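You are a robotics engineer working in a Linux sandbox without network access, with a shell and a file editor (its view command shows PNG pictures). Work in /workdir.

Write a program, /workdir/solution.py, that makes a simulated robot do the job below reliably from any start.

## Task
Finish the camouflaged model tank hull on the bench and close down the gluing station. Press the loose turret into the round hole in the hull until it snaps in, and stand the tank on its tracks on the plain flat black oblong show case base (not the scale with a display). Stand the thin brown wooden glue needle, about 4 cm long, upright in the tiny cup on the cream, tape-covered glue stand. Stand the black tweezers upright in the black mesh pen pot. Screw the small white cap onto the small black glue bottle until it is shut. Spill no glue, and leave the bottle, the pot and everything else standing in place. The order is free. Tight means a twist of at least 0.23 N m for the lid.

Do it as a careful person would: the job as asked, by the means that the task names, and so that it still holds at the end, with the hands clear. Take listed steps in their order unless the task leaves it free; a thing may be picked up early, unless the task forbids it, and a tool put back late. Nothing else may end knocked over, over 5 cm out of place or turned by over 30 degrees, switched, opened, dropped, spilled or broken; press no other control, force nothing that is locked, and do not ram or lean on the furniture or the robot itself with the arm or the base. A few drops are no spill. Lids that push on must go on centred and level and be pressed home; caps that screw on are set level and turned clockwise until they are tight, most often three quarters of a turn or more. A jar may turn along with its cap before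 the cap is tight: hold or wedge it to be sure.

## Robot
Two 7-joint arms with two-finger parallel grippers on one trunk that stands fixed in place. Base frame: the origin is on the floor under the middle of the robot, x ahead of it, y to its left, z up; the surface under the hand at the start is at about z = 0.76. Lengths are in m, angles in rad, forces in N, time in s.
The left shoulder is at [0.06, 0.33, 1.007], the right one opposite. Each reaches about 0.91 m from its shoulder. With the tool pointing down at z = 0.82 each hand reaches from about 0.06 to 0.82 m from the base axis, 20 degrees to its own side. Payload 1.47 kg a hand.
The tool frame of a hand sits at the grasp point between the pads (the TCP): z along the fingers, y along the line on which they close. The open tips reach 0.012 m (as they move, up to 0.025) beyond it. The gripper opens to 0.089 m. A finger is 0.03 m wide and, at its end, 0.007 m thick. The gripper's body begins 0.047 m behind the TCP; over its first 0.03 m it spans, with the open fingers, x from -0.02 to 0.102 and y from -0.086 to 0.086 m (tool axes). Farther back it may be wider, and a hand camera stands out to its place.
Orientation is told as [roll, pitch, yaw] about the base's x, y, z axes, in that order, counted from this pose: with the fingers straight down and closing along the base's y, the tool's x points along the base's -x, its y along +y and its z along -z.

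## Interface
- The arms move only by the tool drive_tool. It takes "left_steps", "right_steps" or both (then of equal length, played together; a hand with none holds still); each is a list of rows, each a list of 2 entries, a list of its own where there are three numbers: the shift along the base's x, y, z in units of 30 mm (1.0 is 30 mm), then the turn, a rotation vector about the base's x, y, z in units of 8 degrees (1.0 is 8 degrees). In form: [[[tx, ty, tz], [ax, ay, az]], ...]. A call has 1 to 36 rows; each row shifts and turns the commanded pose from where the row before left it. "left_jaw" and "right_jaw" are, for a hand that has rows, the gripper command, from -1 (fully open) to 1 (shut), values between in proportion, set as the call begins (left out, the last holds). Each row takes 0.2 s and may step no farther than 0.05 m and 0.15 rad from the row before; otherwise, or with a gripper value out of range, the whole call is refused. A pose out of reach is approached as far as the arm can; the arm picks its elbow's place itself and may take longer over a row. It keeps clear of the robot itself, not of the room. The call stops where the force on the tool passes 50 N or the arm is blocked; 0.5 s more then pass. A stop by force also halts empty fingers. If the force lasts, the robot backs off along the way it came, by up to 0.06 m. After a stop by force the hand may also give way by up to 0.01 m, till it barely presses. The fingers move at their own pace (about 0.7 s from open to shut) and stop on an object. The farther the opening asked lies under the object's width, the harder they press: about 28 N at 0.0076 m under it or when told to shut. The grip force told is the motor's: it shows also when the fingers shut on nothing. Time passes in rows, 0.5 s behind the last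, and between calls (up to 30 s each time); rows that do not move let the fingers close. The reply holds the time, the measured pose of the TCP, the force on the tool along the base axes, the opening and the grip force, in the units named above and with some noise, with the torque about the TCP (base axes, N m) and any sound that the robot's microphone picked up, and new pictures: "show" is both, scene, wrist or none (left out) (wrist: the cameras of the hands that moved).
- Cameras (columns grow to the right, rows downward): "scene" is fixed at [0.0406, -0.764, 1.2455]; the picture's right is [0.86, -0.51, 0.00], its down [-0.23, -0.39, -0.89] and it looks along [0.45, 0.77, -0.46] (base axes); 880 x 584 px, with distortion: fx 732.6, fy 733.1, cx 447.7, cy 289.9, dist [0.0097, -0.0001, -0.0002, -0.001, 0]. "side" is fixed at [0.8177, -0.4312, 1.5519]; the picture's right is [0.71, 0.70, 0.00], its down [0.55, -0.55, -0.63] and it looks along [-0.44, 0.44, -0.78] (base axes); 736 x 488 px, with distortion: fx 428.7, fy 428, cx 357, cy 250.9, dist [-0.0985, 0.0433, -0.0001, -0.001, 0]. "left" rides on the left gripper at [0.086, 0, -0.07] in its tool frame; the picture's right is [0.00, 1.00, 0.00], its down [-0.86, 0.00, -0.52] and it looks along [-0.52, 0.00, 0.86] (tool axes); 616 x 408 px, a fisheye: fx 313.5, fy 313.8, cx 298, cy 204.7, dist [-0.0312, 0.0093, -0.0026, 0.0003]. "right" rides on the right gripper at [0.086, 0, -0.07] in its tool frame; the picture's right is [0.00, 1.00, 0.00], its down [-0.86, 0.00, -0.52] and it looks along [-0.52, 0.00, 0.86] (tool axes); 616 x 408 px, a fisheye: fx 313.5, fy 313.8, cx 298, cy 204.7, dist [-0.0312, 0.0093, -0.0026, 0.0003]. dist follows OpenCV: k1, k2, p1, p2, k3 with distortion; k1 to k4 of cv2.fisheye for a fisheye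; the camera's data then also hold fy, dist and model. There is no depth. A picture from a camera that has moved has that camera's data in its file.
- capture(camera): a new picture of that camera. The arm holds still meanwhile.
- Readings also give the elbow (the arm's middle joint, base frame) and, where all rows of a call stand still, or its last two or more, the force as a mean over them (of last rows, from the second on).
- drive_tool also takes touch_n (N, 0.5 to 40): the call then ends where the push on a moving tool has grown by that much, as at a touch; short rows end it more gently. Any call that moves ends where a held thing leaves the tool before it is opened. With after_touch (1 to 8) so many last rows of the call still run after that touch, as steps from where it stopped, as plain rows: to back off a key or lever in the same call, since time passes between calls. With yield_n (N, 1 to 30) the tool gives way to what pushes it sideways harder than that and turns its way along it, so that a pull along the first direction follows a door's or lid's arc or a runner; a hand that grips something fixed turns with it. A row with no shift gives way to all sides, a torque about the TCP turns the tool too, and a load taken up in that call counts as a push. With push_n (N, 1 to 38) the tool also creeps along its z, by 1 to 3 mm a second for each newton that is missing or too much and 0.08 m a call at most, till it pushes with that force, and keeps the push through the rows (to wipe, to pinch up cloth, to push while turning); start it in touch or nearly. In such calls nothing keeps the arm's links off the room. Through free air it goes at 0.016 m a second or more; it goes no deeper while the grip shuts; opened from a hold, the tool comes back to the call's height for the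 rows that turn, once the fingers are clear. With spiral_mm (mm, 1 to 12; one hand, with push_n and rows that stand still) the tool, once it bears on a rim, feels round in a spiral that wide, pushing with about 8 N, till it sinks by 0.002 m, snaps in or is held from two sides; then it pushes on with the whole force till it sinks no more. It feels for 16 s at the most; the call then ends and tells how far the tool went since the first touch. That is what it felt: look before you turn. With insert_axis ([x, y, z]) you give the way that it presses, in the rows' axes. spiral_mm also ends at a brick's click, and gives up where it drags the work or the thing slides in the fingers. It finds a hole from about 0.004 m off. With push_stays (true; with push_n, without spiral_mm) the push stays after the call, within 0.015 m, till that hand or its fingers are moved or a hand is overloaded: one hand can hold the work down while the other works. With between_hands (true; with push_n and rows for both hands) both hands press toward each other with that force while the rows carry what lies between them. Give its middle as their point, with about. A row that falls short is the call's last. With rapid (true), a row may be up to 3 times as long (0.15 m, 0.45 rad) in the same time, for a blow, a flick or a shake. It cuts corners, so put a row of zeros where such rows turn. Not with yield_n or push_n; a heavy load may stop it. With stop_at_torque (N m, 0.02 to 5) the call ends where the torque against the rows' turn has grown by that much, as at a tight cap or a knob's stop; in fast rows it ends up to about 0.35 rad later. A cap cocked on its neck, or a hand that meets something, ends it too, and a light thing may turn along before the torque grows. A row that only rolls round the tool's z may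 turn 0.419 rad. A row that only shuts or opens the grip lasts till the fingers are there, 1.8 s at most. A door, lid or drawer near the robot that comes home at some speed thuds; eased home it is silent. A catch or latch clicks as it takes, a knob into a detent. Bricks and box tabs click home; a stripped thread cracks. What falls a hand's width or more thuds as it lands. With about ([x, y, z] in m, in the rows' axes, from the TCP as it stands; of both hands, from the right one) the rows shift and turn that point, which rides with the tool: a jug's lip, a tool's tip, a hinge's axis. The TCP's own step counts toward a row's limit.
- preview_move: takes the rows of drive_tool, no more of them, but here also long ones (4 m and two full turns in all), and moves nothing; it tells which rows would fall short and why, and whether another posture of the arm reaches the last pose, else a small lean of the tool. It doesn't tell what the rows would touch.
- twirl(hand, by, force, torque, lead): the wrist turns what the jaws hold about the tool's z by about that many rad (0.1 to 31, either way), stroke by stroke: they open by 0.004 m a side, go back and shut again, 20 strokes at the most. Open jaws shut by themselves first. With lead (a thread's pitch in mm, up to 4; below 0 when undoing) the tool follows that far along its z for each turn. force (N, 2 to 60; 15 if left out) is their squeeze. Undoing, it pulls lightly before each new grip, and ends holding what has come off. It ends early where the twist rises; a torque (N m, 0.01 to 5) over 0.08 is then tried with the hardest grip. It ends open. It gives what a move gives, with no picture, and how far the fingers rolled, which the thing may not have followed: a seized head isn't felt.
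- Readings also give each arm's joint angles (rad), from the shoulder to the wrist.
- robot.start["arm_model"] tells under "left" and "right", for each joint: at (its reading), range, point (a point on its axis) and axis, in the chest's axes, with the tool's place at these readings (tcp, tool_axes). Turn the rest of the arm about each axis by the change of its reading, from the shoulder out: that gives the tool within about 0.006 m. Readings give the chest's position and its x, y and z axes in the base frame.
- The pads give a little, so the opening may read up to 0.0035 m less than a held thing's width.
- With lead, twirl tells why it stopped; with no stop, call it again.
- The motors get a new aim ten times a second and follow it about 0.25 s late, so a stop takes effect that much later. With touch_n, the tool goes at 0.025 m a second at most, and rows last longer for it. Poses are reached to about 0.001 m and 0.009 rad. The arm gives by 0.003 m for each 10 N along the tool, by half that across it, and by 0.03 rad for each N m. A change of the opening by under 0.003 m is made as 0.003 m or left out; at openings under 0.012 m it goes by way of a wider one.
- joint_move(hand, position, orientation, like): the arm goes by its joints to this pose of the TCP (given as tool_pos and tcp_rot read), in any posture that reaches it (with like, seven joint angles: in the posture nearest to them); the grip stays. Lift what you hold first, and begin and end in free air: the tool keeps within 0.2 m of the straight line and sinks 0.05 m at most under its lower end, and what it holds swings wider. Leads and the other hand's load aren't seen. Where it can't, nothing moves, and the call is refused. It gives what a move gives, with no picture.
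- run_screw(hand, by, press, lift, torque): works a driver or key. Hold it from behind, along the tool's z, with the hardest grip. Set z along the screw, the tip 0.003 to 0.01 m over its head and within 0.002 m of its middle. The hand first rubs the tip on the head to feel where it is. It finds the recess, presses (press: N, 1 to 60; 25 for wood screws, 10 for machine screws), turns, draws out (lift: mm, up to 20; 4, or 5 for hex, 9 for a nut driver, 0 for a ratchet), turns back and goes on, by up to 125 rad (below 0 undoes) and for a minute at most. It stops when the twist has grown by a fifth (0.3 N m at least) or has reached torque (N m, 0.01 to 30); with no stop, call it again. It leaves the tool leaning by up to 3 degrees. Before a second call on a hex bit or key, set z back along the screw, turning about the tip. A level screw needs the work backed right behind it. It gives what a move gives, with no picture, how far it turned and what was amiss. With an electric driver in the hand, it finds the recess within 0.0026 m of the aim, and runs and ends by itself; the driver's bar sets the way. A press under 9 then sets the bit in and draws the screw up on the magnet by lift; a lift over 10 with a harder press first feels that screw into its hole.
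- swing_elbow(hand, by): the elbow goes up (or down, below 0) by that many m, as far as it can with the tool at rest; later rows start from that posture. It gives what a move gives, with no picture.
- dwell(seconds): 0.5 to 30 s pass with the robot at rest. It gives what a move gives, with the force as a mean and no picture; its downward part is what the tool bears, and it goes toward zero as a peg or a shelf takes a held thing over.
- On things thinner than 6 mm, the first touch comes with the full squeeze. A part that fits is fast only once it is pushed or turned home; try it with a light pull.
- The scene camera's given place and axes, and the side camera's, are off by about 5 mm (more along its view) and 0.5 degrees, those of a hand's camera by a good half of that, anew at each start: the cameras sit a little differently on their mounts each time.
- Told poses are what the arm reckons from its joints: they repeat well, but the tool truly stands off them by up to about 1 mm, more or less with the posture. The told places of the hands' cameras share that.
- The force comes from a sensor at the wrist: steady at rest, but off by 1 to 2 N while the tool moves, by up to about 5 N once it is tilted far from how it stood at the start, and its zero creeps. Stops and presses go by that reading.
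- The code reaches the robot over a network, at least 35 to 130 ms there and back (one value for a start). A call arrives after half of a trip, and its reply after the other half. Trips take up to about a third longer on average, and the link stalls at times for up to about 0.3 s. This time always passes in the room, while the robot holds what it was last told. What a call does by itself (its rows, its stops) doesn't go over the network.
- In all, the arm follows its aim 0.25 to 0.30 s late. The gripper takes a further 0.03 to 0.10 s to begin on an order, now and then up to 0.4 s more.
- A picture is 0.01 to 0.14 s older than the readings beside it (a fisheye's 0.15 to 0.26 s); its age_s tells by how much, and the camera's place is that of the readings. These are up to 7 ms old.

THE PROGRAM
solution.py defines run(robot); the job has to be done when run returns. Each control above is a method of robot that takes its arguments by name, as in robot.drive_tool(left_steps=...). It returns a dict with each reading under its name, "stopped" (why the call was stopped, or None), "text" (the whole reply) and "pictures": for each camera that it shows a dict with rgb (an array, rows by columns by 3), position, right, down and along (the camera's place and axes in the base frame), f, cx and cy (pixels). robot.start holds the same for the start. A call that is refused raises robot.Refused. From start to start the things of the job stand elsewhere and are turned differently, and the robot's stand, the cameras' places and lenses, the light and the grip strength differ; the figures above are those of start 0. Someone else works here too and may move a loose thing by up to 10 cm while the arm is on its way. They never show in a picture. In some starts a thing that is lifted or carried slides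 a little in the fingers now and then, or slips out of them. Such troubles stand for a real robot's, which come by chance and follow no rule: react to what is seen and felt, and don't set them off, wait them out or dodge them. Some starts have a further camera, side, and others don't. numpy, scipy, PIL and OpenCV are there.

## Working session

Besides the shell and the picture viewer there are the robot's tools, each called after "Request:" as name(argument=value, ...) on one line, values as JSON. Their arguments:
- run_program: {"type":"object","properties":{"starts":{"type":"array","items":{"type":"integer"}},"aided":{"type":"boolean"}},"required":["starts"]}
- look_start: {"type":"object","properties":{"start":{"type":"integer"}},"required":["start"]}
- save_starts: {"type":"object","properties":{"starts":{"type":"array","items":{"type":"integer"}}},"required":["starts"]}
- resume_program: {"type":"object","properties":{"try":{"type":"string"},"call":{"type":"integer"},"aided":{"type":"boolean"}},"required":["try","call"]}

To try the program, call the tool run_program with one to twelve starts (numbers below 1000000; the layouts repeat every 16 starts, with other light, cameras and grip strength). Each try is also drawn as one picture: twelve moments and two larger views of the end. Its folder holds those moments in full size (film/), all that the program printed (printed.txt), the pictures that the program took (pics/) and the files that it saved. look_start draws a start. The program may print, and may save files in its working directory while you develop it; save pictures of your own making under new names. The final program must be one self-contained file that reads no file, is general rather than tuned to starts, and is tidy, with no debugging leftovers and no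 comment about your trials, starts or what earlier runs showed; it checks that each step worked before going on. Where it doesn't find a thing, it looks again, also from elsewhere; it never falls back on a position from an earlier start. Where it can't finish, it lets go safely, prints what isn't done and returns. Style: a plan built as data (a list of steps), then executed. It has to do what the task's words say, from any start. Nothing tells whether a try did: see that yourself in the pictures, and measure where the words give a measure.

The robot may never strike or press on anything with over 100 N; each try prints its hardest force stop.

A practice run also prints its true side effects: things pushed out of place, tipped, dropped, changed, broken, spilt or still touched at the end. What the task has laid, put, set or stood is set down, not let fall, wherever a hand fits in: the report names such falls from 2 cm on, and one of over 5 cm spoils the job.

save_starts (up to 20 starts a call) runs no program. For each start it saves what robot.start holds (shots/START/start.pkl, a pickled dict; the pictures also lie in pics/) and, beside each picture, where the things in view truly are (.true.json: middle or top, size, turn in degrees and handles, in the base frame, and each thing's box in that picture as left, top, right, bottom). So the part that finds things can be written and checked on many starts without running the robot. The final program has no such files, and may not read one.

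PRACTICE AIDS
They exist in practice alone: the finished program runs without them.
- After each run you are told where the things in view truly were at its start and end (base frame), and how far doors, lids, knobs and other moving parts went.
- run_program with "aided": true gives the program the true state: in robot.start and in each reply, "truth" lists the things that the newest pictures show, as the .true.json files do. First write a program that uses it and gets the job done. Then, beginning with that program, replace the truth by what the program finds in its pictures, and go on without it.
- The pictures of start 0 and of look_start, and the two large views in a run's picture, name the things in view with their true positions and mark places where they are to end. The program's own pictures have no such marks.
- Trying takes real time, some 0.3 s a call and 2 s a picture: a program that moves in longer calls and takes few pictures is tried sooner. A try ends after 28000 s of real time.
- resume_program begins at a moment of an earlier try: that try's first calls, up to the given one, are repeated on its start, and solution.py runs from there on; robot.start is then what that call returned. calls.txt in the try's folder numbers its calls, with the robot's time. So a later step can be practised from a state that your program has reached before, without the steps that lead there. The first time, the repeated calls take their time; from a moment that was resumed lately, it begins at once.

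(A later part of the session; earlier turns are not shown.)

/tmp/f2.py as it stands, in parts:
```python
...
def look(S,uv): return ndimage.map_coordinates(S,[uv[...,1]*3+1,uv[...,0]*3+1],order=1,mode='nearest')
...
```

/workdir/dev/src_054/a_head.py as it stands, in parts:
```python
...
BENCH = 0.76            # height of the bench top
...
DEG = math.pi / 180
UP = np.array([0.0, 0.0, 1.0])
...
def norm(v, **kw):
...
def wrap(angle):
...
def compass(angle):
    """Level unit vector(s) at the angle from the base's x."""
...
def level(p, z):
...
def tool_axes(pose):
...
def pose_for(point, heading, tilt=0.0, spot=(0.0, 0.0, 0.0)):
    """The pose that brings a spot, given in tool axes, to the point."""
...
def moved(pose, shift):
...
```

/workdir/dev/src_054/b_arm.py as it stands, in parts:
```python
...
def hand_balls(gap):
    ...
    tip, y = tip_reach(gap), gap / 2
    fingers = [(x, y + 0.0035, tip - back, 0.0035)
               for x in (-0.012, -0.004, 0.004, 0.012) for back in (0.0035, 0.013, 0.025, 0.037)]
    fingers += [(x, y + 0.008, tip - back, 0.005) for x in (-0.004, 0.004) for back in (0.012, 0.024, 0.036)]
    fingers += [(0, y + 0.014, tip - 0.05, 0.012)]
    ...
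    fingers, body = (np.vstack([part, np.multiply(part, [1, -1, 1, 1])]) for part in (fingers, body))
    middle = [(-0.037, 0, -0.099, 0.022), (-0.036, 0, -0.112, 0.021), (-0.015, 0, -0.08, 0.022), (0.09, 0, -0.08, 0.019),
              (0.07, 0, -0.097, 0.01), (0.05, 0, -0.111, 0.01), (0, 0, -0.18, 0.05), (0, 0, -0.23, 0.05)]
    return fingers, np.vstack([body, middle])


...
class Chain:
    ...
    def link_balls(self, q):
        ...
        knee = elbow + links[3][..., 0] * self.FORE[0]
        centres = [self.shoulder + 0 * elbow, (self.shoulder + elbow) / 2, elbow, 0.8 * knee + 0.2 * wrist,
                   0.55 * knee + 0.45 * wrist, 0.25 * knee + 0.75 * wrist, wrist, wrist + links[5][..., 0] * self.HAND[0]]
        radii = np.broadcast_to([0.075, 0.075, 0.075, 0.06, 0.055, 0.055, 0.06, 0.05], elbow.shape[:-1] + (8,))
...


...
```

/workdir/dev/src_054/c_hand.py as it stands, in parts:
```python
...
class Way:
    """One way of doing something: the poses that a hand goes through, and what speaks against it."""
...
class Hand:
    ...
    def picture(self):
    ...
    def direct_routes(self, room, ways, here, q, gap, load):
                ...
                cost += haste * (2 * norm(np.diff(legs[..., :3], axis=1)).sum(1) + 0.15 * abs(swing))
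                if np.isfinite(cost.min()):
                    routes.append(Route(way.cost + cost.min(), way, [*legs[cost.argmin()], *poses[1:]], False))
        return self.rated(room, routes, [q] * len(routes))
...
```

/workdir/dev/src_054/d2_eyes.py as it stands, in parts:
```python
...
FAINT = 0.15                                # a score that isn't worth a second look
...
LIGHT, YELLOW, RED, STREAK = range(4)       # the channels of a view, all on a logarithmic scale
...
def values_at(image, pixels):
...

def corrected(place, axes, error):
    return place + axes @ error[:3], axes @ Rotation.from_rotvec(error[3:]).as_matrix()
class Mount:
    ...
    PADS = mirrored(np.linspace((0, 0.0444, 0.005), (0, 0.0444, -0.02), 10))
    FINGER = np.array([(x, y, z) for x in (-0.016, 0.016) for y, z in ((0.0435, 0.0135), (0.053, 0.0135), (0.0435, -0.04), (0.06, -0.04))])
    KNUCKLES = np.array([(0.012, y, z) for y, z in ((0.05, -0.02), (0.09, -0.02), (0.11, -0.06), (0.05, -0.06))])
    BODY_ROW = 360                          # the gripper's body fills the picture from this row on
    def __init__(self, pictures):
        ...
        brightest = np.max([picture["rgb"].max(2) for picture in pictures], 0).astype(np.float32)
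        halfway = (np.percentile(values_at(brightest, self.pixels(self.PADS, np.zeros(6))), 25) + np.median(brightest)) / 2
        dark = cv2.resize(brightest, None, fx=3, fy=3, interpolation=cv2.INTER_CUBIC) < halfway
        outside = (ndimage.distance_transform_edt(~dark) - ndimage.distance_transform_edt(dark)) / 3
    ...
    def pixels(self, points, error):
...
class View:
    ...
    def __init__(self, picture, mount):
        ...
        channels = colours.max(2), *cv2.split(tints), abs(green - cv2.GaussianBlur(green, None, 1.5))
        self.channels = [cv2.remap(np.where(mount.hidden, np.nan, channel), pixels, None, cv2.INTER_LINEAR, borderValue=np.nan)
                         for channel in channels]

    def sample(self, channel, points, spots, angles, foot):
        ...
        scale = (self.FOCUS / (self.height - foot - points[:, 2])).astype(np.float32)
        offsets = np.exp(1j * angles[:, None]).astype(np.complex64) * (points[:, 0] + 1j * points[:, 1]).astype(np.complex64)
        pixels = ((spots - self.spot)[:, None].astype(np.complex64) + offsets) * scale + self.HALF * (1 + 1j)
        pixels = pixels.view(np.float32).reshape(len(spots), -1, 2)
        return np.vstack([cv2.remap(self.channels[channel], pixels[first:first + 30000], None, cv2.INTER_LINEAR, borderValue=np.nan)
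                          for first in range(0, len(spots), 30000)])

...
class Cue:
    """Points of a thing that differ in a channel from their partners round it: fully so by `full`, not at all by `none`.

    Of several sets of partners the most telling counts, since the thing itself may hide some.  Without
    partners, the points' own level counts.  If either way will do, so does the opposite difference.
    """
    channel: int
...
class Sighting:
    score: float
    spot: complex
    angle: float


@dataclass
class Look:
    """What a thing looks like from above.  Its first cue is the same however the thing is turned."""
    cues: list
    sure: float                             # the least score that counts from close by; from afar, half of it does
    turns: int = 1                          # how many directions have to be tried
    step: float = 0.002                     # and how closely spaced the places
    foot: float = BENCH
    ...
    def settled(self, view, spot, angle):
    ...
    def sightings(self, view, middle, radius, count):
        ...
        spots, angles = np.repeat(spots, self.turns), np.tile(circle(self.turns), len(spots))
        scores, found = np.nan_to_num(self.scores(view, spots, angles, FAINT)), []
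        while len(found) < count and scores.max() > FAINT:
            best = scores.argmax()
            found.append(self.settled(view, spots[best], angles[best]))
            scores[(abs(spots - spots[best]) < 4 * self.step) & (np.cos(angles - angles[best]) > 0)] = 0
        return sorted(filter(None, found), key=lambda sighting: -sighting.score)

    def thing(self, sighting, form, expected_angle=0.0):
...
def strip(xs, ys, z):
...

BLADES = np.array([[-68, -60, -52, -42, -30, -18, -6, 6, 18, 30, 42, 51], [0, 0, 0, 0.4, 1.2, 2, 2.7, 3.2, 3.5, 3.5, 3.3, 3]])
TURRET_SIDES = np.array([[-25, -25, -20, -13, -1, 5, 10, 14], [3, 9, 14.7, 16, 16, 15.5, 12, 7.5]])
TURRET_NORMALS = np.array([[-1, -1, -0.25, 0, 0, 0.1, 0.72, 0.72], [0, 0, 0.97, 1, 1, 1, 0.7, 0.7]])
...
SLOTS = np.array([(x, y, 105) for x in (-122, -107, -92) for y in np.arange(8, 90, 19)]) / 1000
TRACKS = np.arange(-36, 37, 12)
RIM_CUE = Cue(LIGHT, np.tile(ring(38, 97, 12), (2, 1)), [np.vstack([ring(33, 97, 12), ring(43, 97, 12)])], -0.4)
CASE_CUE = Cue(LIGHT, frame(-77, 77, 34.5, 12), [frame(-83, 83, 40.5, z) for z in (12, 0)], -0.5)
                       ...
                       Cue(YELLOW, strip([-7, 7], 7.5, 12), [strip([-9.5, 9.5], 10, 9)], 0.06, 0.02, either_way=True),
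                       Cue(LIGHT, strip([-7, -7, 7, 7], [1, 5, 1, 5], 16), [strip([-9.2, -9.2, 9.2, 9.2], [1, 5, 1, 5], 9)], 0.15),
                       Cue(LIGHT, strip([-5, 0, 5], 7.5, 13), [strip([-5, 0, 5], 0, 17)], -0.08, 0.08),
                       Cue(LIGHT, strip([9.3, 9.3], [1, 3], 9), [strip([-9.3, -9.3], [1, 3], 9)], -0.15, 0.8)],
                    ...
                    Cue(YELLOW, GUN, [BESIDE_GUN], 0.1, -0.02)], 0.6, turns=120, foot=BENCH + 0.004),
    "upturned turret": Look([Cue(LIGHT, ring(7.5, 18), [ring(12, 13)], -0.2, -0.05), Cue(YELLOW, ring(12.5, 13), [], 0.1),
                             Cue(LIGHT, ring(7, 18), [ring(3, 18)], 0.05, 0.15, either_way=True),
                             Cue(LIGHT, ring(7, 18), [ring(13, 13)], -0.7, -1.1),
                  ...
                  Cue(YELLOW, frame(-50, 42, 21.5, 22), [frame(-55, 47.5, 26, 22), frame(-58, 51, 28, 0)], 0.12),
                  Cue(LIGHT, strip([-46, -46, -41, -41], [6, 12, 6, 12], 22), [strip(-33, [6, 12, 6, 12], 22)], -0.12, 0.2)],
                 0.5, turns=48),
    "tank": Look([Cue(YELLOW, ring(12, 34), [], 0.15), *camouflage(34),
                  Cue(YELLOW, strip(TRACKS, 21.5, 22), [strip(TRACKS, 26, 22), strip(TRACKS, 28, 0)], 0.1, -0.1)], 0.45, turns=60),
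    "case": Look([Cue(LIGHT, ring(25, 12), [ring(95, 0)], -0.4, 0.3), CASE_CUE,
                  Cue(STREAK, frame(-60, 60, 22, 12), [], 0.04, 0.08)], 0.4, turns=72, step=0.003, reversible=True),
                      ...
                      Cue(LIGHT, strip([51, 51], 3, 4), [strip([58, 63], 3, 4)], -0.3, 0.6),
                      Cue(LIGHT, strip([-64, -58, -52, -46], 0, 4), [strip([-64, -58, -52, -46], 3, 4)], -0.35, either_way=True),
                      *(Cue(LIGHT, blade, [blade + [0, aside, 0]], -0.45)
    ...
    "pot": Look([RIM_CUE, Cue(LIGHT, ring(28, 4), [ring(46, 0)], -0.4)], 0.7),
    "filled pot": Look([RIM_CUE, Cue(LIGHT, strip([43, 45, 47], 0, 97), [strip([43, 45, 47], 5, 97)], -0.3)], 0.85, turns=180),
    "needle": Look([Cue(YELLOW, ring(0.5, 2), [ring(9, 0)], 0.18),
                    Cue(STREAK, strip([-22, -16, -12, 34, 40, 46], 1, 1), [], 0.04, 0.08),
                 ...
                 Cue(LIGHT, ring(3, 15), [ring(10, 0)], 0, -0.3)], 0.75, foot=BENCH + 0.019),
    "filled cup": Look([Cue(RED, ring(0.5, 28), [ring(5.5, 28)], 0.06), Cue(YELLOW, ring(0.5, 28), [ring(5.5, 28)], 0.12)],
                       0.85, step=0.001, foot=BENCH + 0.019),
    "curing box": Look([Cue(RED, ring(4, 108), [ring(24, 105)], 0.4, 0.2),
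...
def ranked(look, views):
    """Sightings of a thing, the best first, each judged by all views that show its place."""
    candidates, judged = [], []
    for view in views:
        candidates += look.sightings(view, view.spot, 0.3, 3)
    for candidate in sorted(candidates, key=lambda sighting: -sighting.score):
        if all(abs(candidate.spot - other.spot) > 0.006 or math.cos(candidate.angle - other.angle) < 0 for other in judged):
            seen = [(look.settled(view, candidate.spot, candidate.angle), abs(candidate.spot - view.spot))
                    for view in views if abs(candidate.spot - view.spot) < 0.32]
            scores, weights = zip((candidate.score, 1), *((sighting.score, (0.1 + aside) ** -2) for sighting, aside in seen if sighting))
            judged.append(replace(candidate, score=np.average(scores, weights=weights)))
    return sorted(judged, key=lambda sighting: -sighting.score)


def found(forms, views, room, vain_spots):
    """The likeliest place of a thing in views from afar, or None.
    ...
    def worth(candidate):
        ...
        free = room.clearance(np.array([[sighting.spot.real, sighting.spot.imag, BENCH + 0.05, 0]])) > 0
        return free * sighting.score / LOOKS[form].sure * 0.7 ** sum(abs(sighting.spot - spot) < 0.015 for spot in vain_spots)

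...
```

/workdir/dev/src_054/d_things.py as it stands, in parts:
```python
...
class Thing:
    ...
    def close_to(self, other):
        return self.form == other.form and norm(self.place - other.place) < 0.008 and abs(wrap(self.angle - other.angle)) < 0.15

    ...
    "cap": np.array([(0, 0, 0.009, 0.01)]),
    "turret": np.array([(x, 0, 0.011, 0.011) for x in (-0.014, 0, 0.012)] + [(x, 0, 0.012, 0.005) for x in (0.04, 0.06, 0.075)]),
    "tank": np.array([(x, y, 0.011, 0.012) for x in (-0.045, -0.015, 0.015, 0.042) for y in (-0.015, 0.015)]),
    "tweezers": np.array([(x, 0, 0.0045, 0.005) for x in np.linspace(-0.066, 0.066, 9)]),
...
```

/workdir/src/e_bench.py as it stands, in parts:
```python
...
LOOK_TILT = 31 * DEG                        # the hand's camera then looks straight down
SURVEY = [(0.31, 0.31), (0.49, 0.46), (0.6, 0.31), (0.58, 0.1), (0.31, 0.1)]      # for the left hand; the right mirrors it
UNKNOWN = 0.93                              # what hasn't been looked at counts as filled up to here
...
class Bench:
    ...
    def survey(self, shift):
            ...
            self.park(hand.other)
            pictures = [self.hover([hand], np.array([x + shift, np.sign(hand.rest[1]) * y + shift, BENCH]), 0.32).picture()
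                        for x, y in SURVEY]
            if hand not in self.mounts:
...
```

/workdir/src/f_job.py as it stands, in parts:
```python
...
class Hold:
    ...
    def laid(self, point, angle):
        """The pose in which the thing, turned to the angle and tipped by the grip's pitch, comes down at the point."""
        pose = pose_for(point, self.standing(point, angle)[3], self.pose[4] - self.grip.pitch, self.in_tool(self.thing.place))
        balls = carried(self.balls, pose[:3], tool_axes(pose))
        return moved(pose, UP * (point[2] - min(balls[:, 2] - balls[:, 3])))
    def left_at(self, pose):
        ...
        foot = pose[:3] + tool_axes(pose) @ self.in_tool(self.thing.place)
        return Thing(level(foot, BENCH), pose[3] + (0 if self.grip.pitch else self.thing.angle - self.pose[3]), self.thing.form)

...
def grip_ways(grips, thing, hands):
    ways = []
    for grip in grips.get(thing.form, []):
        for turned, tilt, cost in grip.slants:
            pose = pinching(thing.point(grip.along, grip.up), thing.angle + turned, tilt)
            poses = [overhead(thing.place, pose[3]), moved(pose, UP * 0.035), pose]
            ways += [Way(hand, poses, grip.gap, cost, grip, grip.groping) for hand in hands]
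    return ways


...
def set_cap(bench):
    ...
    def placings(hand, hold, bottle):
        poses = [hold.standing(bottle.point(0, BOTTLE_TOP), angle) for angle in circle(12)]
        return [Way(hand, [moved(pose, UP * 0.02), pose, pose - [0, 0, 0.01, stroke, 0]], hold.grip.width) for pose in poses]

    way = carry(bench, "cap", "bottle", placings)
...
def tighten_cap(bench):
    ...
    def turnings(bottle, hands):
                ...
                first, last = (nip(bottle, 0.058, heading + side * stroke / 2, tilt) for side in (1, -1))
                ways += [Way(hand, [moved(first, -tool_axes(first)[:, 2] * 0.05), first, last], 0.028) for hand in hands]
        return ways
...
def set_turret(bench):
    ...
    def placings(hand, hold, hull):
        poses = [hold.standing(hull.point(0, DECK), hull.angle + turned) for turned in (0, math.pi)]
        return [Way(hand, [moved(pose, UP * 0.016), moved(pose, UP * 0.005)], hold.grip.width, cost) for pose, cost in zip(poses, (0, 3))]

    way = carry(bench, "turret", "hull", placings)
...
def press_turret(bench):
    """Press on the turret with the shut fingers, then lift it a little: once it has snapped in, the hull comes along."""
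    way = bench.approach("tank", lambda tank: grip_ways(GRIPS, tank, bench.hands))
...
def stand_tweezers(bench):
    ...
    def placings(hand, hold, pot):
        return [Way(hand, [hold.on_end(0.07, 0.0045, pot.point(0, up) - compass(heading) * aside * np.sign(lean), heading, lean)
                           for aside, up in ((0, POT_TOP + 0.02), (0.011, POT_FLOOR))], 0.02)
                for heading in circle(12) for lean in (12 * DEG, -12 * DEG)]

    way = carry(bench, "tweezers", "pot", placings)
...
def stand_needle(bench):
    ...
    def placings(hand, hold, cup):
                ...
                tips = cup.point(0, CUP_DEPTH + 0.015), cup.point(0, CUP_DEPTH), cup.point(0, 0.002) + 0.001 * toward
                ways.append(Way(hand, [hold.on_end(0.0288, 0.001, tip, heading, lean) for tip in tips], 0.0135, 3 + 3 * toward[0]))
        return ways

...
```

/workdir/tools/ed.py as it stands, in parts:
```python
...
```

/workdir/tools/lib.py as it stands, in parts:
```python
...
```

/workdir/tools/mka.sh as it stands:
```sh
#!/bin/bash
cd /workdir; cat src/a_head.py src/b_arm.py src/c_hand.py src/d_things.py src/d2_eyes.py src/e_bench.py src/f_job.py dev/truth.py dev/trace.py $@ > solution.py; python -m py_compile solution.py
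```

```bash
cd /workdir && export OMP_NUM_THREADS=1 && python3 - <<'EOF'
import sys; sys.path.insert(0,'tools')
from ed import *
sub('src/b_arm.py',
("""    middle = [(-0.037, 0, -0.099, 0.022), (-0.036, 0, -0.112, 0.021), (-0.015, 0, -0.08, 0.022), (0.09, 0, -0.08, 0.019),
              (0.07, 0, -0.097, 0.01), (0.05, 0, -0.111, 0.01), (0, 0, -0.18, 0.05), (0, 0, -0.23, 0.05)]
    return fingers, np.vstack([body, middle])""",
"""    back = [(-0.037, 0, -0.099, 0.022), (-0.036, 0, -0.112, 0.021), (-0.015, 0, -0.08, 0.022)]
    camera = [(0.09, 0, -0.08, 0.019), (0.07, 0, -0.097, 0.01), (0.05, 0, -0.111, 0.01)]
    flange = [(0, 0, -0.18, 0.05), (0, 0, -0.23, 0.05)]
    return fingers, np.vstack([body, back, camera, flange])"""),
("""        centres = [self.shoulder + 0 * elbow, (self.shoulder + elbow) / 2, elbow, 0.8 * knee + 0.2 * wrist,
                   0.55 * knee + 0.45 * wrist, 0.25 * knee + 0.75 * wrist, wrist, wrist + links[5][..., 0] * self.HAND[0]]""",
"""        centres = [*(self.shoulder + share * (elbow - self.shoulder) for share in (0, 0.5, 1)),
                   *(knee + share * (wrist - knee) for share in (0.2, 0.45, 0.75)),
                   wrist, wrist + links[5][..., 0] * self.HAND[0]]"""),
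("""    fingers = [(x, y + 0.0035, tip - back, 0.0035)
               for x in (-0.012, -0.004, 0.004, 0.012) for back in (0.0035, 0.013, 0.025, 0.037)]
    fingers += [(x, y + 0.008, tip - back, 0.005) for x in (-0.004, 0.004) for back in (0.012, 0.024, 0.036)]""",
"""    fingers = [(x, y + 0.0035, tip - inward, 0.0035)
               for x in (-0.012, -0.004, 0.004, 0.012) for inward in (0.0035, 0.013, 0.025, 0.037)]
    fingers += [(x, y + 0.008, tip - inward, 0.005) for x in (-0.004, 0.004) for inward in (0.012, 0.024, 0.036)]"""))
sub('src/c_hand.py',
("""        if np.isfinite(cost.min()):
            kept.append(replace(way, poses=[firsts[cost.argmin()], *way.poses[1:]], cost=way.cost + 0.06 * cost.argmin()))""",
"""        best = cost.argmin()
        if np.isfinite(cost[best]):
            kept.append(replace(way, poses=[firsts[best], *way.poses[1:]], cost=way.cost + 0.06 * best))"""))
sub('src/d2_eyes.py',
("""    FINGER = np.array([(x, y, z) for x in (-0.016, 0.016) for y, z in ((0.0435, 0.0135), (0.053, 0.0135), (0.0435, -0.04), (0.06, -0.04))])""",
"""    FINGER = np.array([(x, y, z) for x in (-0.016, 0.016)
                       for y, z in ((0.0435, 0.0135), (0.053, 0.0135), (0.0435, -0.04), (0.06, -0.04))])"""),
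("""        halfway = (np.percentile(values_at(brightest, self.pixels(self.PADS, np.zeros(6))), 25) + np.median(brightest)) / 2
        dark = cv2.resize(brightest, None, fx=3, fy=3, interpolation=cv2.INTER_CUBIC) < halfway""",
"""        pads = np.percentile(values_at(brightest, self.pixels(self.PADS, np.zeros(6))), 25)
        dark = cv2.resize(brightest, None, fx=3, fy=3, interpolation=cv2.INTER_CUBIC) < (pads + np.median(brightest)) / 2"""),
("""        self.channels = [cv2.remap(np.where(mount.hidden, np.nan, channel), pixels, None, cv2.INTER_LINEAR, borderValue=np.nan)
                         for channel in channels]""",
"""        self.channels = [redrawn(np.where(mount.hidden, np.nan, channel), pixels) for channel in channels]"""),
("""        offsets = np.exp(1j * angles[:, None]).astype(np.complex64) * (points[:, 0] + 1j * points[:, 1]).astype(np.complex64)
""","""        offsets = np.complex64(np.exp(1j * angles[:, None])) * np.complex64(points[:, 0] + 1j * points[:, 1])
"""),
("""        return np.vstack([cv2.remap(self.channels[channel], pixels[first:first + 30000], None, cv2.INTER_LINEAR, borderValue=np.nan)
                          for first in range(0, len(spots), 30000)])""",
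"""        return redrawn(self.channels[channel], pixels)"""),
('''def corrected(place, axes, error):''','''def redrawn(image, pixels):
    """The image's values at rows of pixels, nan outside of it; OpenCV takes only so many rows at a time."""
    return np.vstack([cv2.remap(image, pixels[first:first + 30000], None, cv2.INTER_LINEAR, borderValue=np.nan)
                      for first in range(0, len(pixels), 30000)])


def corrected(place, axes, error):'''),
('''    """Points of a thing that differ in a channel from their partners round it: fully so by `full`, not at all by `none`.

    Of several sets of partners the most telling counts, since the thing itself may hide some.  Without
    partners, the points' own level counts.  If either way will do, so does the opposite difference.
''','''    """Points of a thing that differ in a channel from their partners round it.

    A difference of `full` bears the cue out fully, one of `none` not at all; if either way will do, so
    does the opposite difference.  Of several sets of partners the most telling counts, since the thing
    itself may hide some.  Without partners, the points' own level counts.
'''),
("""BLADES = np.array([[-68, -60, -52, -42, -30, -18, -6, 6, 18, 30, 42, 51], [0, 0, 0, 0.4, 1.2, 2, 2.7, 3.2, 3.5, 3.5, 3.3, 3]])""",
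"""BLADES = np.array([[-68, -60, -52, -42, -30, -18, -6, 6, 18, 30, 42, 51],
                   [0, 0, 0, 0.4, 1.2, 2, 2.7, 3.2, 3.5, 3.5, 3.3, 3]])"""),
("""                       Cue(LIGHT, strip([-7, -7, 7, 7], [1, 5, 1, 5], 16), [strip([-9.2, -9.2, 9.2, 9.2], [1, 5, 1, 5], 9)], 0.15),""",
"""                       Cue(LIGHT, strip([-7, -7, 7, 7], [1, 5, 1, 5], 16),
                           [strip([-9.2, -9.2, 9.2, 9.2], [1, 5, 1, 5], 9)], 0.15),"""),
("""-0.2, -0.05), Cue(YELLOW, ring(12.5, 13), [], 0.1),""","""-0.2, -0.05),
                             Cue(YELLOW, ring(12.5, 13), [], 0.1),"""),
("""                  Cue(LIGHT, strip([-46, -46, -41, -41], [6, 12, 6, 12], 22), [strip(-33, [6, 12, 6, 12], 22)], -0.12, 0.2)],
                 0.5, turns=48),""","""                  Cue(LIGHT, strip([-46, -46, -41, -41], [6, 12, 6, 12], 22),
                      [strip(-33, [6, 12, 6, 12], 22)], -0.12, 0.2)], 0.5, turns=48),"""),
("""strip(TRACKS, 28, 0)], 0.1, -0.1)], 0.45, turns=60),""","""strip(TRACKS, 28, 0)], 0.1, -0.1)],
                 0.45, turns=60),"""),
("""                      Cue(LIGHT, strip([-64, -58, -52, -46], 0, 4), [strip([-64, -58, -52, -46], 3, 4)], -0.35, either_way=True),""",
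"""                      Cue(LIGHT, strip(TAIL, 0, 4), [strip(TAIL, 3, 4)], -0.35, either_way=True),"""),
("""TRACKS = np.arange(-36, 37, 12)
""","""TRACKS, TAIL = np.arange(-36, 37, 12), np.arange(-64, -45, 6)
"""),
("""[strip([43, 45, 47], 5, 97)], -0.3)], 0.85, turns=180),""","""[strip([43, 45, 47], 5, 97)], -0.3)],
                       0.85, turns=180),"""),
("""    "filled cup": Look([Cue(RED, ring(0.5, 28), [ring(5.5, 28)], 0.06), Cue(YELLOW, ring(0.5, 28), [ring(5.5, 28)], 0.12)],
                       0.85, step=0.001, foot=BENCH + 0.019),""",
"""    "filled cup": Look([Cue(RED, ring(0.5, 28), [ring(5.5, 28)], 0.06),
                        Cue(YELLOW, ring(0.5, 28), [ring(5.5, 28)], 0.12)], 0.85, step=0.001, foot=BENCH + 0.019),"""),
("""    candidates, judged = [], []
    for view in views:
        candidates += look.sightings(view, view.spot, 0.3, 3)
    for candidate in sorted(candidates, key=lambda sighting: -sighting.score):
        if all(abs(candidate.spot - other.spot) > 0.006 or math.cos(candidate.angle - other.angle) < 0 for other in judged):
            seen = [(look.settled(view, candidate.spot, candidate.angle), abs(candidate.spot - view.spot))
                    for view in views if abs(candidate.spot - view.spot) < 0.32]
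            scores, weights = zip((candidate.score, 1), *((sighting.score, (0.1 + aside) ** -2) for sighting, aside in seen if sighting))
            judged.append(replace(candidate, score=np.average(scores, weights=weights)))
    return sorted(judged, key=lambda sighting: -sighting.score)""",
"""    judged = []
    for candidate in best_first(sighting for view in views for sighting in look.sightings(view, view.spot, 0.3, 3)):
        if any(candidate.same_as(other) for other in judged):
            continue
        scores, weights = [candidate.score], [1]
        for view in views:
            aside = abs(candidate.spot - view.spot)
            sighting = aside < 0.32 and look.settled(view, candidate.spot, candidate.angle)
            if sighting:
                scores.append(sighting.score)
                weights.append((0.1 + aside) ** -2)
        judged.append(replace(candidate, score=np.average(scores, weights=weights)))
    return best_first(judged)"""),
("""    spot: complex
    angle: float

""","""    spot: complex
    angle: float

    def same_as(self, other):
        return abs(self.spot - other.spot) <= 0.006 and math.cos(self.angle - other.angle) >= 0


def best_first(sightings):
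    return sorted(filter(None, sightings), key=lambda sighting: -sighting.score)

"""),
("""        return sorted(filter(None, found), key=lambda sighting: -sighting.score)""","""        return best_first(sightings)"""),
("""        scores, found = np.nan_to_num(self.scores(view, spots, angles, FAINT)), []
        while len(found) < count and scores.max() > FAINT:
            best = scores.argmax()
            found.append(""","""        scores, sightings = np.nan_to_num(self.scores(view, spots, angles, FAINT)), []
        while len(sightings) < count and scores.max() > FAINT:
            best = scores.argmax()
            sightings.append("""),
("""        return free * sighting.score / LOOKS[form].sure * 0.7 ** sum(abs(sighting.spot - spot) < 0.015 for spot in vain_spots)""",
"""        letdowns = sum(abs(sighting.spot - spot) < 0.015 for spot in vain_spots)
        return free * sighting.score / LOOKS[form].sure * 0.7 ** letdowns"""))
sub('src/d_things.py',
("""        return self.form == other.form and norm(self.place - other.place) < 0.008 and abs(wrap(self.angle - other.angle)) < 0.15""",
"""        return (self.form == other.form and norm(self.place - other.place) < 0.008
                and abs(wrap(self.angle - other.angle)) < 0.15)"""),
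("""for x in (-0.014, 0, 0.012)] + [(x, 0, 0.012, 0.005) for x in (0.04, 0.06, 0.075)]),""","""for x in (-0.014, 0, 0.012)]
                       + [(x, 0, 0.012, 0.005) for x in (0.04, 0.06, 0.075)]),"""))
sub('src/e_bench.py',
("""(0.31, 0.1)]      # for the left hand; the right mirrors it""","""(0.31, 0.1)]    # mirrored for the right hand"""),
("""            pictures = [self.hover([hand], np.array([x + shift, np.sign(hand.rest[1]) * y + shift, BENCH]), 0.32).picture()
                        for x, y in SURVEY]""","""            points = np.multiply(SURVEY, [1, np.sign(hand.rest[1])]) + shift
            pictures = [self.hover([hand], level(point, BENCH), 0.32).picture() for point in points]"""))
sub('src/f_job.py',
("""        pose = pose_for(point, self.standing(point, angle)[3], self.pose[4] - self.grip.pitch, self.in_tool(self.thing.place))
""","""        heading = self.standing(point, angle)[3]
        pose = pose_for(point, heading, self.pose[4] - self.grip.pitch, self.in_tool(self.thing.place))
"""),
("""        return Thing(level(foot, BENCH), pose[3] + (0 if self.grip.pitch else self.thing.angle - self.pose[3]), self.thing.form)""",
"""        angle = pose[3] if self.grip.pitch else pose[3] + self.thing.angle - self.pose[3]
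        return Thing(level(foot, BENCH), angle, self.thing.form)"""),
("""        return [Way(hand, [moved(pose, UP * 0.02), pose, pose - [0, 0, 0.01, stroke, 0]], hold.grip.width) for pose in poses]""",
"""        return [Way(hand, [moved(pose, UP * 0.02), pose, pose - [0, 0, 0.01, stroke, 0]], hold.grip.width)
                for pose in poses]"""),
("""                ways += [Way(hand, [moved(first, -tool_axes(first)[:, 2] * 0.05), first, last], 0.028) for hand in hands]""",
"""                back = moved(first, -tool_axes(first)[:, 2] * 0.05)
                ways += [Way(hand, [back, first, last], 0.028) for hand in hands]"""),
("""        return [Way(hand, [moved(pose, UP * 0.016), moved(pose, UP * 0.005)], hold.grip.width, cost) for pose, cost in zip(poses, (0, 3))]""",
"""        return [Way(hand, [moved(pose, UP * 0.016), moved(pose, UP * 0.005)], hold.grip.width, cost)
                for pose, cost in zip(poses, (0, 3))]"""),
('''"""Press on the turret with the shut fingers, then lift it a little: once it has snapped in, the hull comes along."""''',
 '''"""Press on the turret with the shut fingers, then lift it a little: if it has snapped in, the hull comes too."""'''),
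("""        return [Way(hand, [hold.on_end(0.07, 0.0045, pot.point(0, up) - compass(heading) * aside * np.sign(lean), heading, lean)
                           for aside, up in ((0, POT_TOP + 0.02), (0.011, POT_FLOOR))], 0.02)
                for heading in circle(12) for lean in (12 * DEG, -12 * DEG)]
""","""        ways = []
        for heading in circle(12):
            for lean in (12 * DEG, -12 * DEG):
                toward = -compass(heading) * np.sign(lean)
                tips = pot.point(0, POT_TOP + 0.02), pot.point(0, POT_FLOOR) + 0.011 * toward
                ways.append(Way(hand, [hold.on_end(0.07, 0.0045, tip, heading, lean) for tip in tips], 0.02))
        return ways
"""),
("""                ways.append(Way(hand, [hold.on_end(0.0288, 0.001, tip, heading, lean) for tip in tips], 0.0135, 3 + 3 * toward[0]))
""","""                poses = [hold.on_end(0.0288, 0.001, tip, heading, lean) for tip in tips]
                ways.append(Way(hand, poses, 0.0135, 3 + 3 * toward[0]))
"""))
EOF
awk 'length>120{print FILENAME":"FNR": "$0}' src/*.py; tools/mka.sh; cat tools/evc.py | head -30; cat tools/evs.py | head -30
```

```text
src/d2_eyes.py:58:         dark = cv2.resize(brightest, None, fx=3, fy=3, interpolation=cv2.INTER_CUBIC) < (pads + np.median(brightest)) / 2
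"""evc.py [names]: close-up sightings against the truth"""
from pv import *
from multiprocessing import Pool
from dataclasses import replace
def fix(n,t):
    if t is None: return t
    if n=='needle': return m.Thing(t.point(-0.01125),t.angle)
    if n=='curing box': return m.Thing(t.spread(np.array([0.055,-0.065,0])),t.angle)
    if n=='cup': return m.Thing(t.place+[0.0021,-0.0003,0],0)
    return t
names=sys.argv[1].split(',') if len(sys.argv)>1 else ['cap','bottle','capped bottle','turret','hull','tank','tank on its base','case','tweezers','pot','filled pot','needle','cup','filled cup']
CONFUSE={'bottle':'capped bottle','capped bottle':'bottle','hull':'tank','tank':'hull','filled pot':'pot','filled cup':'cup','tank on its base':'case'}
def close(r,n):
    if n=='tank on its base': return [(i,r.true(i,'case')) for i in r.closeups('tank') if r.true(i,'tank').place[2]>0.765]
    if n=='tank': return [(i,r.true(i,n)) for i in r.closeups('tank') if r.true(i,n).place[2]<0.765]
    if 'bottle' in n: return [(i,r.true(i,'bottle')) for i in r.closeups('bottle') if (n!='bottle')==bool(r.true(i,'cap') and r.true(i,'cap').place[2]>0.8)]
    return [(i,fix(n,r.true(i,n))) for i in r.closeups(n)]
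def one(path):
    r=Run(path); out={n:[] for n in names}; neg={n:[] for n in names}
    for n in names:
        for wrong,nn in ((0,n),(1,CONFUSE.get(n))):
            for i,t in close(r,nn) if nn else []:
                L=m.LOOKS[n]; c=complex(*t.place[:2]); S=L.sightings(r.view(i),c+0.002,0.025,3)
                if wrong: neg[n].append(S[0].score if S else 0); continue
                if not S: out[n].append((0,np.nan,np.nan,np.nan,np.nan,np.nan,0,path[5:].replace('_start','s')+':%d'%i)); continue
                s=S[0]; d=s.spot-c; own=d*np.exp(-1j*t.angle); p=r.pics[i]; hd=np.array(p['down']); cam=d/-complex(*hd[:2])
                da=m.wrap(s.angle-t.angle) if not L.reversible else m.wrap(2*(s.angle-t.angle))/2
                alt=[x.score for x in S[1:] if abs(x.spot-s.spot)>0.012 or np.cos(x.angle-s.angle)<0.5 and not L.reversible]
                out[n].append((s.score,own.real*1e3,own.imag*1e3,np.degrees(da)*(L.turns>1 and 'filled' not in n),cam.real*1e3,cam.imag*1e3,max(alt,default=0),path[5:].replace('_start','s')+':%d'%i))
    return out,neg
"""evs.py [names]: survey sightings against the truth"""
from pv import *
import time
from multiprocessing import Pool
from evc import fix
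names=sys.argv[1].split(',') if len(sys.argv)>1 else ['cap','bottle','turret','hull','case','tweezers','pot','needle','cup','curing box']
def one(path):
    r=Run(path); V=[r.view(i) for i in range(r.n)]; out={}
    for n in names:
        L=m.LOOKS[n]; t0=time.process_time(); t=fix(n,m.true_thing(r.T0,n)); c=complex(*t.place[:2])
        R=m.ranked(L,V); tr=[s for s in R if abs(s.spot-c)<0.008 and (L.turns==1 or n=='needle' or abs(np.sin((s.angle-t.angle)/(1 if L.reversible else 2)))<0.1)]; fa=[s for s in R if abs(s.spot-c)>=0.008 or s not in tr]
        out[n]=(tr[0].score if tr else 0,fa[0].score if fa else 0,abs(tr[0].spot-c)*1000 if tr else np.nan,(fa[0].spot if fa else 0),time.process_time()-t0,fa[0].spot-c if fa else 9)
    return out
if __name__=='__main__':
    P=runs(os.environ.get('RUNS','runs/03[015]_start*')); res=Pool(2).map(one,P)
    for n in names:
        a=np.array([[x[n][k] for k in(0,1,2,4)] for x in res],float); k=(a[:,0]-a[:,1]).argsort()[:3]
        print('%-11s true min %.2f med %.2f | false max %.2f med %.2f | err max %.1f | cpu %.1f | worst'%(n,a[:,0].min(),np.median(a[:,0]),a[:,1].max(),np.median(a[:,1]),np.nanmax(a[:,2]),a[:,3].mean()),
              ' '.join('%s %.2f/%.2f@(%.3f,%.3f)%s'%(P[i][5:].replace('_start','s'),a[i,0],a[i,1],np.real(res[i][n][3]),np.imag(res[i][n][3]),'near' if abs(res[i][n][5])<0.03 else '') for i in k))
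```

```bash
cd /workdir && export OMP_NUM_THREADS=1 && python3 - <<'EOF'
import sys; sys.path.insert(0,'tools')
from ed import *
sub('src/d2_eyes.py',
("""        dark = cv2.resize(brightest, None, fx=3, fy=3, interpolation=cv2.INTER_CUBIC) < (pads + np.median(brightest)) / 2""",
"""        halfway = (pads + np.median(brightest)) / 2
        dark = cv2.resize(brightest, None, fx=3, fy=3, interpolation=cv2.INTER_CUBIC) < halfway"""))
EOF
tools/mka.sh; (time RUNS='runs/031_start*' python3 tools/evs.py) 2>&1 | cut -c1-170; time python3 tools/fake2.py 0 5 2>&1 | grep -v "^   " | tail -20
```

```text
cap         true min 0.70 med 0.84 | false max 0.51 med 0.48 | err max 2.9 | cpu 1.1 | worst 031s2 0.70/0.51@(0.663,-0.481) 031s6 0.82/0.43@(0.458,0.278) 031s3 0.86/0.47@
bottle      true min 0.62 med 0.69 | false max 0.10 med 0.05 | err max 3.9 | cpu 0.5 | worst 031s3 0.70/0.10@(0.548,0.056) 031s6 0.62/0.00@(0.000,0.000) 031s5 0.68/0.06@(
turret      true min 0.84 med 0.85 | false max 0.40 med 0.36 | err max 2.2 | cpu 4.3 | worst 031s3 0.85/0.40@(0.195,0.474) 031s2 0.84/0.38@(0.234,0.389) 031s5 0.84/0.34@(
hull        true min 0.67 med 0.72 | false max 0.45 med 0.43 | err max 3.2 | cpu 0.9 | worst 031s2 0.67/0.41@(0.393,0.050)near 031s5 0.68/0.38@(0.396,0.099)near 031s6 0.7
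case        true min 0.79 med 0.91 | false max 0.78 med 0.77 | err max 4.5 | cpu 5.5 | worst 031s2 0.79/0.77@(0.318,0.193)near 031s5 0.85/0.77@(0.324,0.233)near 031s3 0.9
tweezers    true min 0.00 med 0.79 | false max 0.60 med 0.38 | err max 2.4 | cpu 5.3 | worst 031s3 0.00/0.42@(0.224,-0.132)near 031s6 0.84/0.60@(0.275,-0.081)near 031s2 0
pot         true min 0.56 med 0.63 | false max 0.14 med 0.05 | err max 3.5 | cpu 0.7 | worst 031s5 0.57/0.14@(0.639,-0.170)near 031s3 0.56/0.00@(0.000,0.000) 031s6 0.71/0
needle      true min 0.54 med 0.66 | false max 0.36 med 0.34 | err max 3.0 | cpu 1.8 | worst 031s6 0.54/0.33@(0.521,0.292) 031s2 0.63/0.36@(0.521,0.242) 031s5 0.68/0.35@(
cup         true min 0.89 med 0.91 | false max 0.50 med 0.44 | err max 2.1 | cpu 0.9 | worst 031s2 0.93/0.50@(0.747,0.552) 031s5 0.90/0.45@(0.258,0.135) 031s6 0.89/0.40@(
curing box  true min 1.00 med 1.00 | false max 0.26 med 0.09 | err max 5.0 | cpu 0.3 | worst 031s5 1.00/0.26@(0.231,-0.438) 031s2 1.00/0.19@(0.231,-0.450) 031s3 1.00/0.00

real	1m2.353s
user	1m29.619s
sys	0m7.421s
setback, stand the needle in the glue cup: the fingers shut to 0.0000 m, which is not the needle
setback, stand the needle in the glue cup: the fingers shut to 0.0000 m, which is not the needle
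setback, stand the needle in the glue cup: the fingers shut to 0.0000 m, which is not the needle
setback, stand the needle in the glue cup: the fingers shut to 0.0000 m, which is not the needle
setback, stand the needle in the glue cup: the fingers shut to 0.0000 m, which is not the needle
setback, stand the needle in the glue cup: the fingers shut to 0.0000 m, which is not the needle
setback, stand the needle in the glue cup: the fingers shut to 0.0000 m, which is not the needle
not done: stand the needle in the glue cup
START 0 cpu 75 calls 443 jmoves 115 time 718
setback, stand the needle in the glue cup: the fingers shut to 0.0000 m, which is not the needle
setback, stand the needle in the glue cup: the fingers shut to 0.0000 m, which is not the needle
setback, stand the needle in the glue cup: the fingers shut to 0.0000 m, which is not the needle
setback, stand the needle in the glue cup: the fingers shut to 0.0000 m, which is not the needle
setback, stand the needle in the glue cup: no arm can get there
setback, stand the needle in the glue cup: the fingers shut to 0.0000 m, which is not the needle
setback, stand the needle in the glue cup: no arm can get there
setback, stand the needle in the glue cup: the fingers shut to 0.0000 m, which is not the needle
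setback, stand the needle in the glue cup: no arm can get there
not done: stand the needle in the glue cup
START 5 cpu 74 calls 358 jmoves 84 time 601
real	2m49.027s
user	2m28.132s
sys	0m1.150s
```

```bash
cd /workdir && export OMP_NUM_THREADS=1 && grep -n "0135\|13\.5\|135" tools/fake*.py
```

```text
tools/fake2.py:13:    d0=f.drive_tool; W={0.033:0.0172,0.042:0.0335,0.046:0.0335,0.02:0.002,0.0135:0.0035,0.04:0.0265,0.028:0.0172,0.0252:0.0172}
```

```bash
cd /workdir && export OMP_NUM_THREADS=1 && sed -i 's/0.0135:0.0035,/0.0125:0.0035,0.0115:0.0035,/' tools/fake2.py && time python3 tools/fake2.py 0 2>&1 | grep -v "^   " | tail; tools/mka.sh; rm -rf dev/src_061; cp -r src dev/src_061
```

```text
START 0 cpu 33 calls 237 jmoves 49 time 391
real	0m40.389s
user	0m33.811s
sys	0m0.504s
```

Request:
run_program(starts=[50,51,52,53,54,55,56,57,58,59,60,61])

```text
start 50: the program ran to its end; ended at 569 s after 353 calls; force stops 0; side effects: none; picture: runs/061_start50/film.png
truly, at the start (base frame, m): model tank hull middle [0.396, 0.051, 0.771], turned -95.0 degrees; case top [0.304, 0.191, 0.772], turned 77.0 degrees; glue needle middle [0.323, 0.125, 0.762], turned -90.0 degrees; glue cup top [0.381, -0.041, 0.779], turned -90.0 degrees; black tweezers middle [0.342, -0.275, 0.764], turned -17.0 degrees; pen pot top [0.607, -0.259, 0.764], turned 80.0 degrees; lens glue bottle middle [0.489, 0.08, 0.796], turned 86.0 degrees; show case middle [0.304, 0.191, 0.766], turned 77.0 degrees; clear backing film middle [0.338, -0.196, 0.76], its own corners [[0.321, -0.174, 0.76], [0.334, -0.223, 0.76], [0.355, -0.217, 0.76], [0.342, -0.169, 0.76]], 100% lying open; holographic foil sheet middle [0.395, -0.141, 0.76], its own corners [[0.332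, -0.114, 0.76], [0.349, -0.192, 0.765], [0.458, -0.168, 0.76], [0.441, -0.09, 0.76]], 100% lying open; used foil sheet middle [0.41, -0.212, 0.76], its own corners [[0.359, -0.193, 0.76], [0.373, -0.251, 0.76], [0.46, -0.231, 0.76], [0.447, -0.172, 0.76]], 100% lying open; model road wheel middle [0.28, -0.216, 0.762], turned 22.0 degrees; black tweezers leaf middle [0.335, -0.269, 0.764], turned to -0.0 degrees (shut 0.0, open 2.0); model road wheel middle [0.266, -0.218, 0.762], turned 50.0 degrees; curing box power switch middle [0.545, -0.365, 0.866], turned to 8.0 degrees (shut 8.0, open -8.0); model road wheel middle [0.434, -0.08, 0.766], turned 83.0 degrees
truly, at the end (base frame, m): model tank hull middle [0.31, 0.19, 0.783], turned -105.0 degrees; case top [0.304, 0.191, 0.772], turned 77.0 degrees; glue needle middle [0.379, -0.041, 0.795], turned -105.0 degrees; glue cup top [0.381, -0.041, 0.779], turned -90.0 degrees; black tweezers middle [0.629, -0.271, 0.832], turned 148.0 degrees; pen pot top [0.607, -0.259, 0.764], turned 80.0 degrees; lens glue bottle middle [0.491, 0.083, 0.796], turned 72.0 degrees; curing box start button middle [0.545, -0.49, 0.867], slid to -0.0 (shut 0.0, open 0.004); curing box power switch middle [0.545, -0.365, 0.866], turned to 8.0 degrees (shut 8.0, open -8.0); nearly empty bag of model parts middle [0.375, 0.354, 0.765]; model turret middle [0.281, 0.198, 0.796], turned -106.0 degrees; curing box cord middle [0.417, -0.623, 0.775]; curing box middle [0.6, -0.43, 0.812], turned -90.0 degrees; curing box drawer middle [0.549, -0.43, 0.782], slid to 0.0 (shut 0.0, open 0.15); model road wheel middle [0.266, -0.218, 0.762], turned 50.0 degrees; model road wheel middle [0.28, -0.216, 0.762], turned 22.0 degrees
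truly, parts that move: black tweezers leaf turns from 0 (shut) to 2 (open) degrees: -0 at the start, -0 to -0 on the way, -0 at the end; curing box power switch turns from 8 (shut) to -8 (open) degrees: 8 at the start, 8 to 8 on the way, 8 at the end; curing box start button slides from 0 (shut) to 4 (open) mm: -0 at the start, -0 to -0 on the way, -0 at the end; zero button slides from 0 (shut) to 4 (open) mm: -0 at the start, -0 to -0 on the way, -0 at the end; count button slides from 0 (shut) to 5 (open) mm: -0 at the start, -0 to -0 on the way, -0 at the end; bench scale tare button slides from 0 (shut) to 2 (open) mm: -0 at the start, -0 to -0 on the way, -0 at the end; curing box drawer slides from 0 (shut) to 150 (open) mm: 0 at the start, 0 to 0 on the way, 0 at the end; fume fan switch turns from 8 (shut) to -8 (open) degrees: 8 at the start, 8 to 8 on the way, 8 at the end

start 51: the program ran to its end; ended at 536 s after 321 calls; force stops 0; side effects: none; picture: runs/061_start51/film.png
truly, at the start (base frame, m): model tank hull middle [0.365, 0.127, 0.771], turned 93.0 degrees; case top [0.33, 0.22, 0.772], turned -90.0 degrees; glue needle middle [0.273, 0.125, 0.762], turned -90.0 degrees; glue cup top [0.331, -0.041, 0.779], turned -90.0 degrees; black tweezers middle [0.227, -0.122, 0.764], turned 82.0 degrees; pen pot top [0.651, -0.196, 0.764], turned -66.0 degrees; lens glue bottle middle [0.438, -0.199, 0.796], turned -17.0 degrees; lid middle [0.48, -0.22, 0.768], turned -90.0 degrees; curing box power switch middle [0.495, -0.365, 0.866], turned to 8.0 degrees (shut 8.0, open -8.0); model road wheel middle [0.384, -0.08, 0.766], turned 83.0 degrees; model stowage box middle [0.384, -0.069, 0.766], turned 85.0 degrees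; model road wheel middle [0.396, -0.058, 0.766], turned 87.0 degrees; small parts tin middle [0.38, -0.066, 0.769], turned -90.0 degrees; model stowage box middle [0.383, -0.06, 0.766], turned 5.0 degrees; model hatch middle [0.374, -0.061, 0.765], turned 7.0 degrees; model hatch middle [0.388, -0.052, 0.765], turned -83.0 degrees
truly, at the end (base frame, m): model tank hull middle [0.325, 0.222, 0.783], turned 87.0 degrees; case top [0.33, 0.22, 0.772], turned -90.0 degrees; glue needle middle [0.329, -0.04, 0.795], turned -104.0 degrees; glue cup top [0.331, -0.041, 0.779], turned -90.0 degrees; black tweezers middle [0.676, -0.207, 0.832], turned 148.0 degrees; pen pot top [0.652, -0.197, 0.764], turned -65.0 degrees; lens glue bottle middle [0.442, -0.197, 0.796], turned -24.0 degrees; curing box start button middle [0.495, -0.49, 0.867], slid to -0.0 (shut 0.0, open 0.004); curing box power switch middle [0.495, -0.365, 0.866], turned to 8.0 degrees (shut 8.0, open -8.0); nearly empty bag of model parts middle [0.325, 0.354, 0.765]; curing box middle [0.55, -0.43, 0.812], turned -90.0 degrees; model turret middle [0.356, 0.221, 0.796], turned 88.0 degrees; curing box drawer middle [0.499, -0.43, 0.782], slid to 0.0 (shut 0.0, open 0.15); curing box cord middle [0.367, -0.624, 0.775]; lid middle [0.442, -0.197, 0.829], turned 3.0 degrees; dusting brush middle [0.462, 0.345, 0.765], turned -86.0 degrees
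truly, parts that move: curing box power switch turns from 8 (shut) to -8 (open) degrees: 8 at the start, 8 to 8 on the way, 8 at the end; curing box start button slides from 0 (shut) to 4 (open) mm: -0 at the start, -0 to -0 on the way, -0 at the end; zero button slides from 0 (shut) to 4 (open) mm: -0 at the start, -0 to -0 on the way, -0 at the end; count button slides from 0 (shut) to 5 (open) mm: -0 at the start, -0 to -0 on the way, -0 at the end; curing box drawer slides from 0 (shut) to 150 (open) mm: 0 at the start, 0 to 0 on the way, 0 at the end; fume fan switch turns from 8 (shut) to -8 (open) degrees: 8 at the start, 8 to 8 on the way, 8 at the end; fan rotor turns from 0 (shut) to 360 (open) degrees: 0 at the start, 0 to 0 on the way, 0 at the end; black tweezers leaf turns from 0 (shut) to 2 (open) degrees: -0 at the start, -0 to 1 on the way, -0 at the end

start 52: the program ran to its end; ended at 561 s after 343 calls; force stops 0; side effects: none; picture: runs/061_start52/film.png
truly, at the start (base frame, m): model tank hull middle [0.409, 0.103, 0.771], turned 19.0 degrees; case top [0.38, 0.22, 0.772], turned -90.0 degrees; glue needle middle [0.323, 0.125, 0.762], turned -90.0 degrees; glue cup top [0.381, -0.041, 0.779], turned -90.0 degrees; black tweezers middle [0.317, -0.26, 0.764], turned 174.0 degrees; pen pot top [0.637, -0.195, 0.764], turned -162.0 degrees; lens glue bottle middle [0.544, -0.172, 0.796], turned -138.0 degrees; curing box power switch middle [0.545, -0.365, 0.866], turned to 8.0 degrees (shut 8.0, open -8.0); show case middle [0.38, 0.22, 0.766], turned -90.0 degrees; used foil sheet middle [0.41, -0.212, 0.76], its own corners [[0.359, -0.193, 0.76], [0.373, -0.251, 0.76], [0.46, -0.231, 0.76], [0.447, -0.172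, 0.76]], 100% lying open; holographic foil sheet middle [0.395, -0.141, 0.76], its own corners [[0.332, -0.115, 0.76], [0.349, -0.192, 0.765], [0.458, -0.168, 0.76], [0.441, -0.09, 0.76]], 100% lying open; lid middle [0.53, -0.22, 0.768], turned -90.0 degrees; model road wheel middle [0.434, -0.08, 0.766], turned 83.0 degrees; model stowage box middle [0.455, 0.03, 0.761], turned 20.0 degrees; clear backing film middle [0.338, -0.196, 0.76], its own corners [[0.321, -0.174, 0.76], [0.334, -0.223, 0.76], [0.355, -0.217, 0.76], [0.342, -0.169, 0.76]], 100% lying open; model stowage box middle [0.415, -0.069, 0.766], turned -61.0 degrees
truly, at the end (base frame, m): model tank hull middle [0.377, 0.22, 0.783], turned 87.0 degrees; case top [0.38, 0.22, 0.772], turned -90.0 degrees; glue needle middle [0.379, -0.04, 0.795], turned -104.0 degrees; glue cup top [0.381, -0.041, 0.779], turned -90.0 degrees; black tweezers middle [0.664, -0.194, 0.832], turned -180.0 degrees; pen pot top [0.639, -0.195, 0.764], turned -161.0 degrees; lens glue bottle middle [0.546, -0.169, 0.796], turned -147.0 degrees; curing box start button middle [0.545, -0.49, 0.867], slid to -0.0 (shut 0.0, open 0.004); curing box power switch middle [0.545, -0.365, 0.866], turned to 8.0 degrees (shut 8.0, open -8.0); nearly empty bag of model parts middle [0.375, 0.354, 0.765]; model turret middle [0.407, 0.219, 0.796], turned 87.0 degrees; curing box cord middle [0.417, -0.624, 0.775]; curing box middle [0.6, -0.43, 0.812], turned -90.0 degrees; curing box drawer middle [0.549, -0.43, 0.782], slid to 0.0 (shut 0.0, open 0.15); model road wheel middle [0.266, -0.218, 0.762], turned 50.0 degrees; model road wheel middle [0.28, -0.216, 0.762], turned 22.0 degrees
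truly, parts that move: curing box power switch turns from 8 (shut) to -8 (open) degrees: 8 at the start, 8 to 8 on the way, 8 at the end; curing box start button slides from 0 (shut) to 4 (open) mm: -0 at the start, -0 to -0 on the way, -0 at the end; zero button slides from 0 (shut) to 4 (open) mm: -0 at the start, -0 to -0 on the way, -0 at the end; count button slides from 0 (shut) to 5 (open) mm: -0 at the start, -0 to -0 on the way, -0 at the end; black tweezers leaf turns from 0 (shut) to 2 (open) degrees: -0 at the start, -0 to -0 on the way, -0 at the end; curing box drawer slides from 0 (shut) to 150 (open) mm: 0 at the start, 0 to 0 on the way, 0 at the end; fume fan switch turns from 8 (shut) to -8 (open) degrees: 8 at the start, 8 to 8 on the way, 8 at the end; fan rotor turns from 0 (shut) to 360 (open) degrees: 0 at the start, 0 to 0 on the way, 0 at the end

start 53: the program ran to its end; ended at 1727 s after 985 calls; force stops 0; side effects: turret tipped; picture: runs/061_start53/film.png
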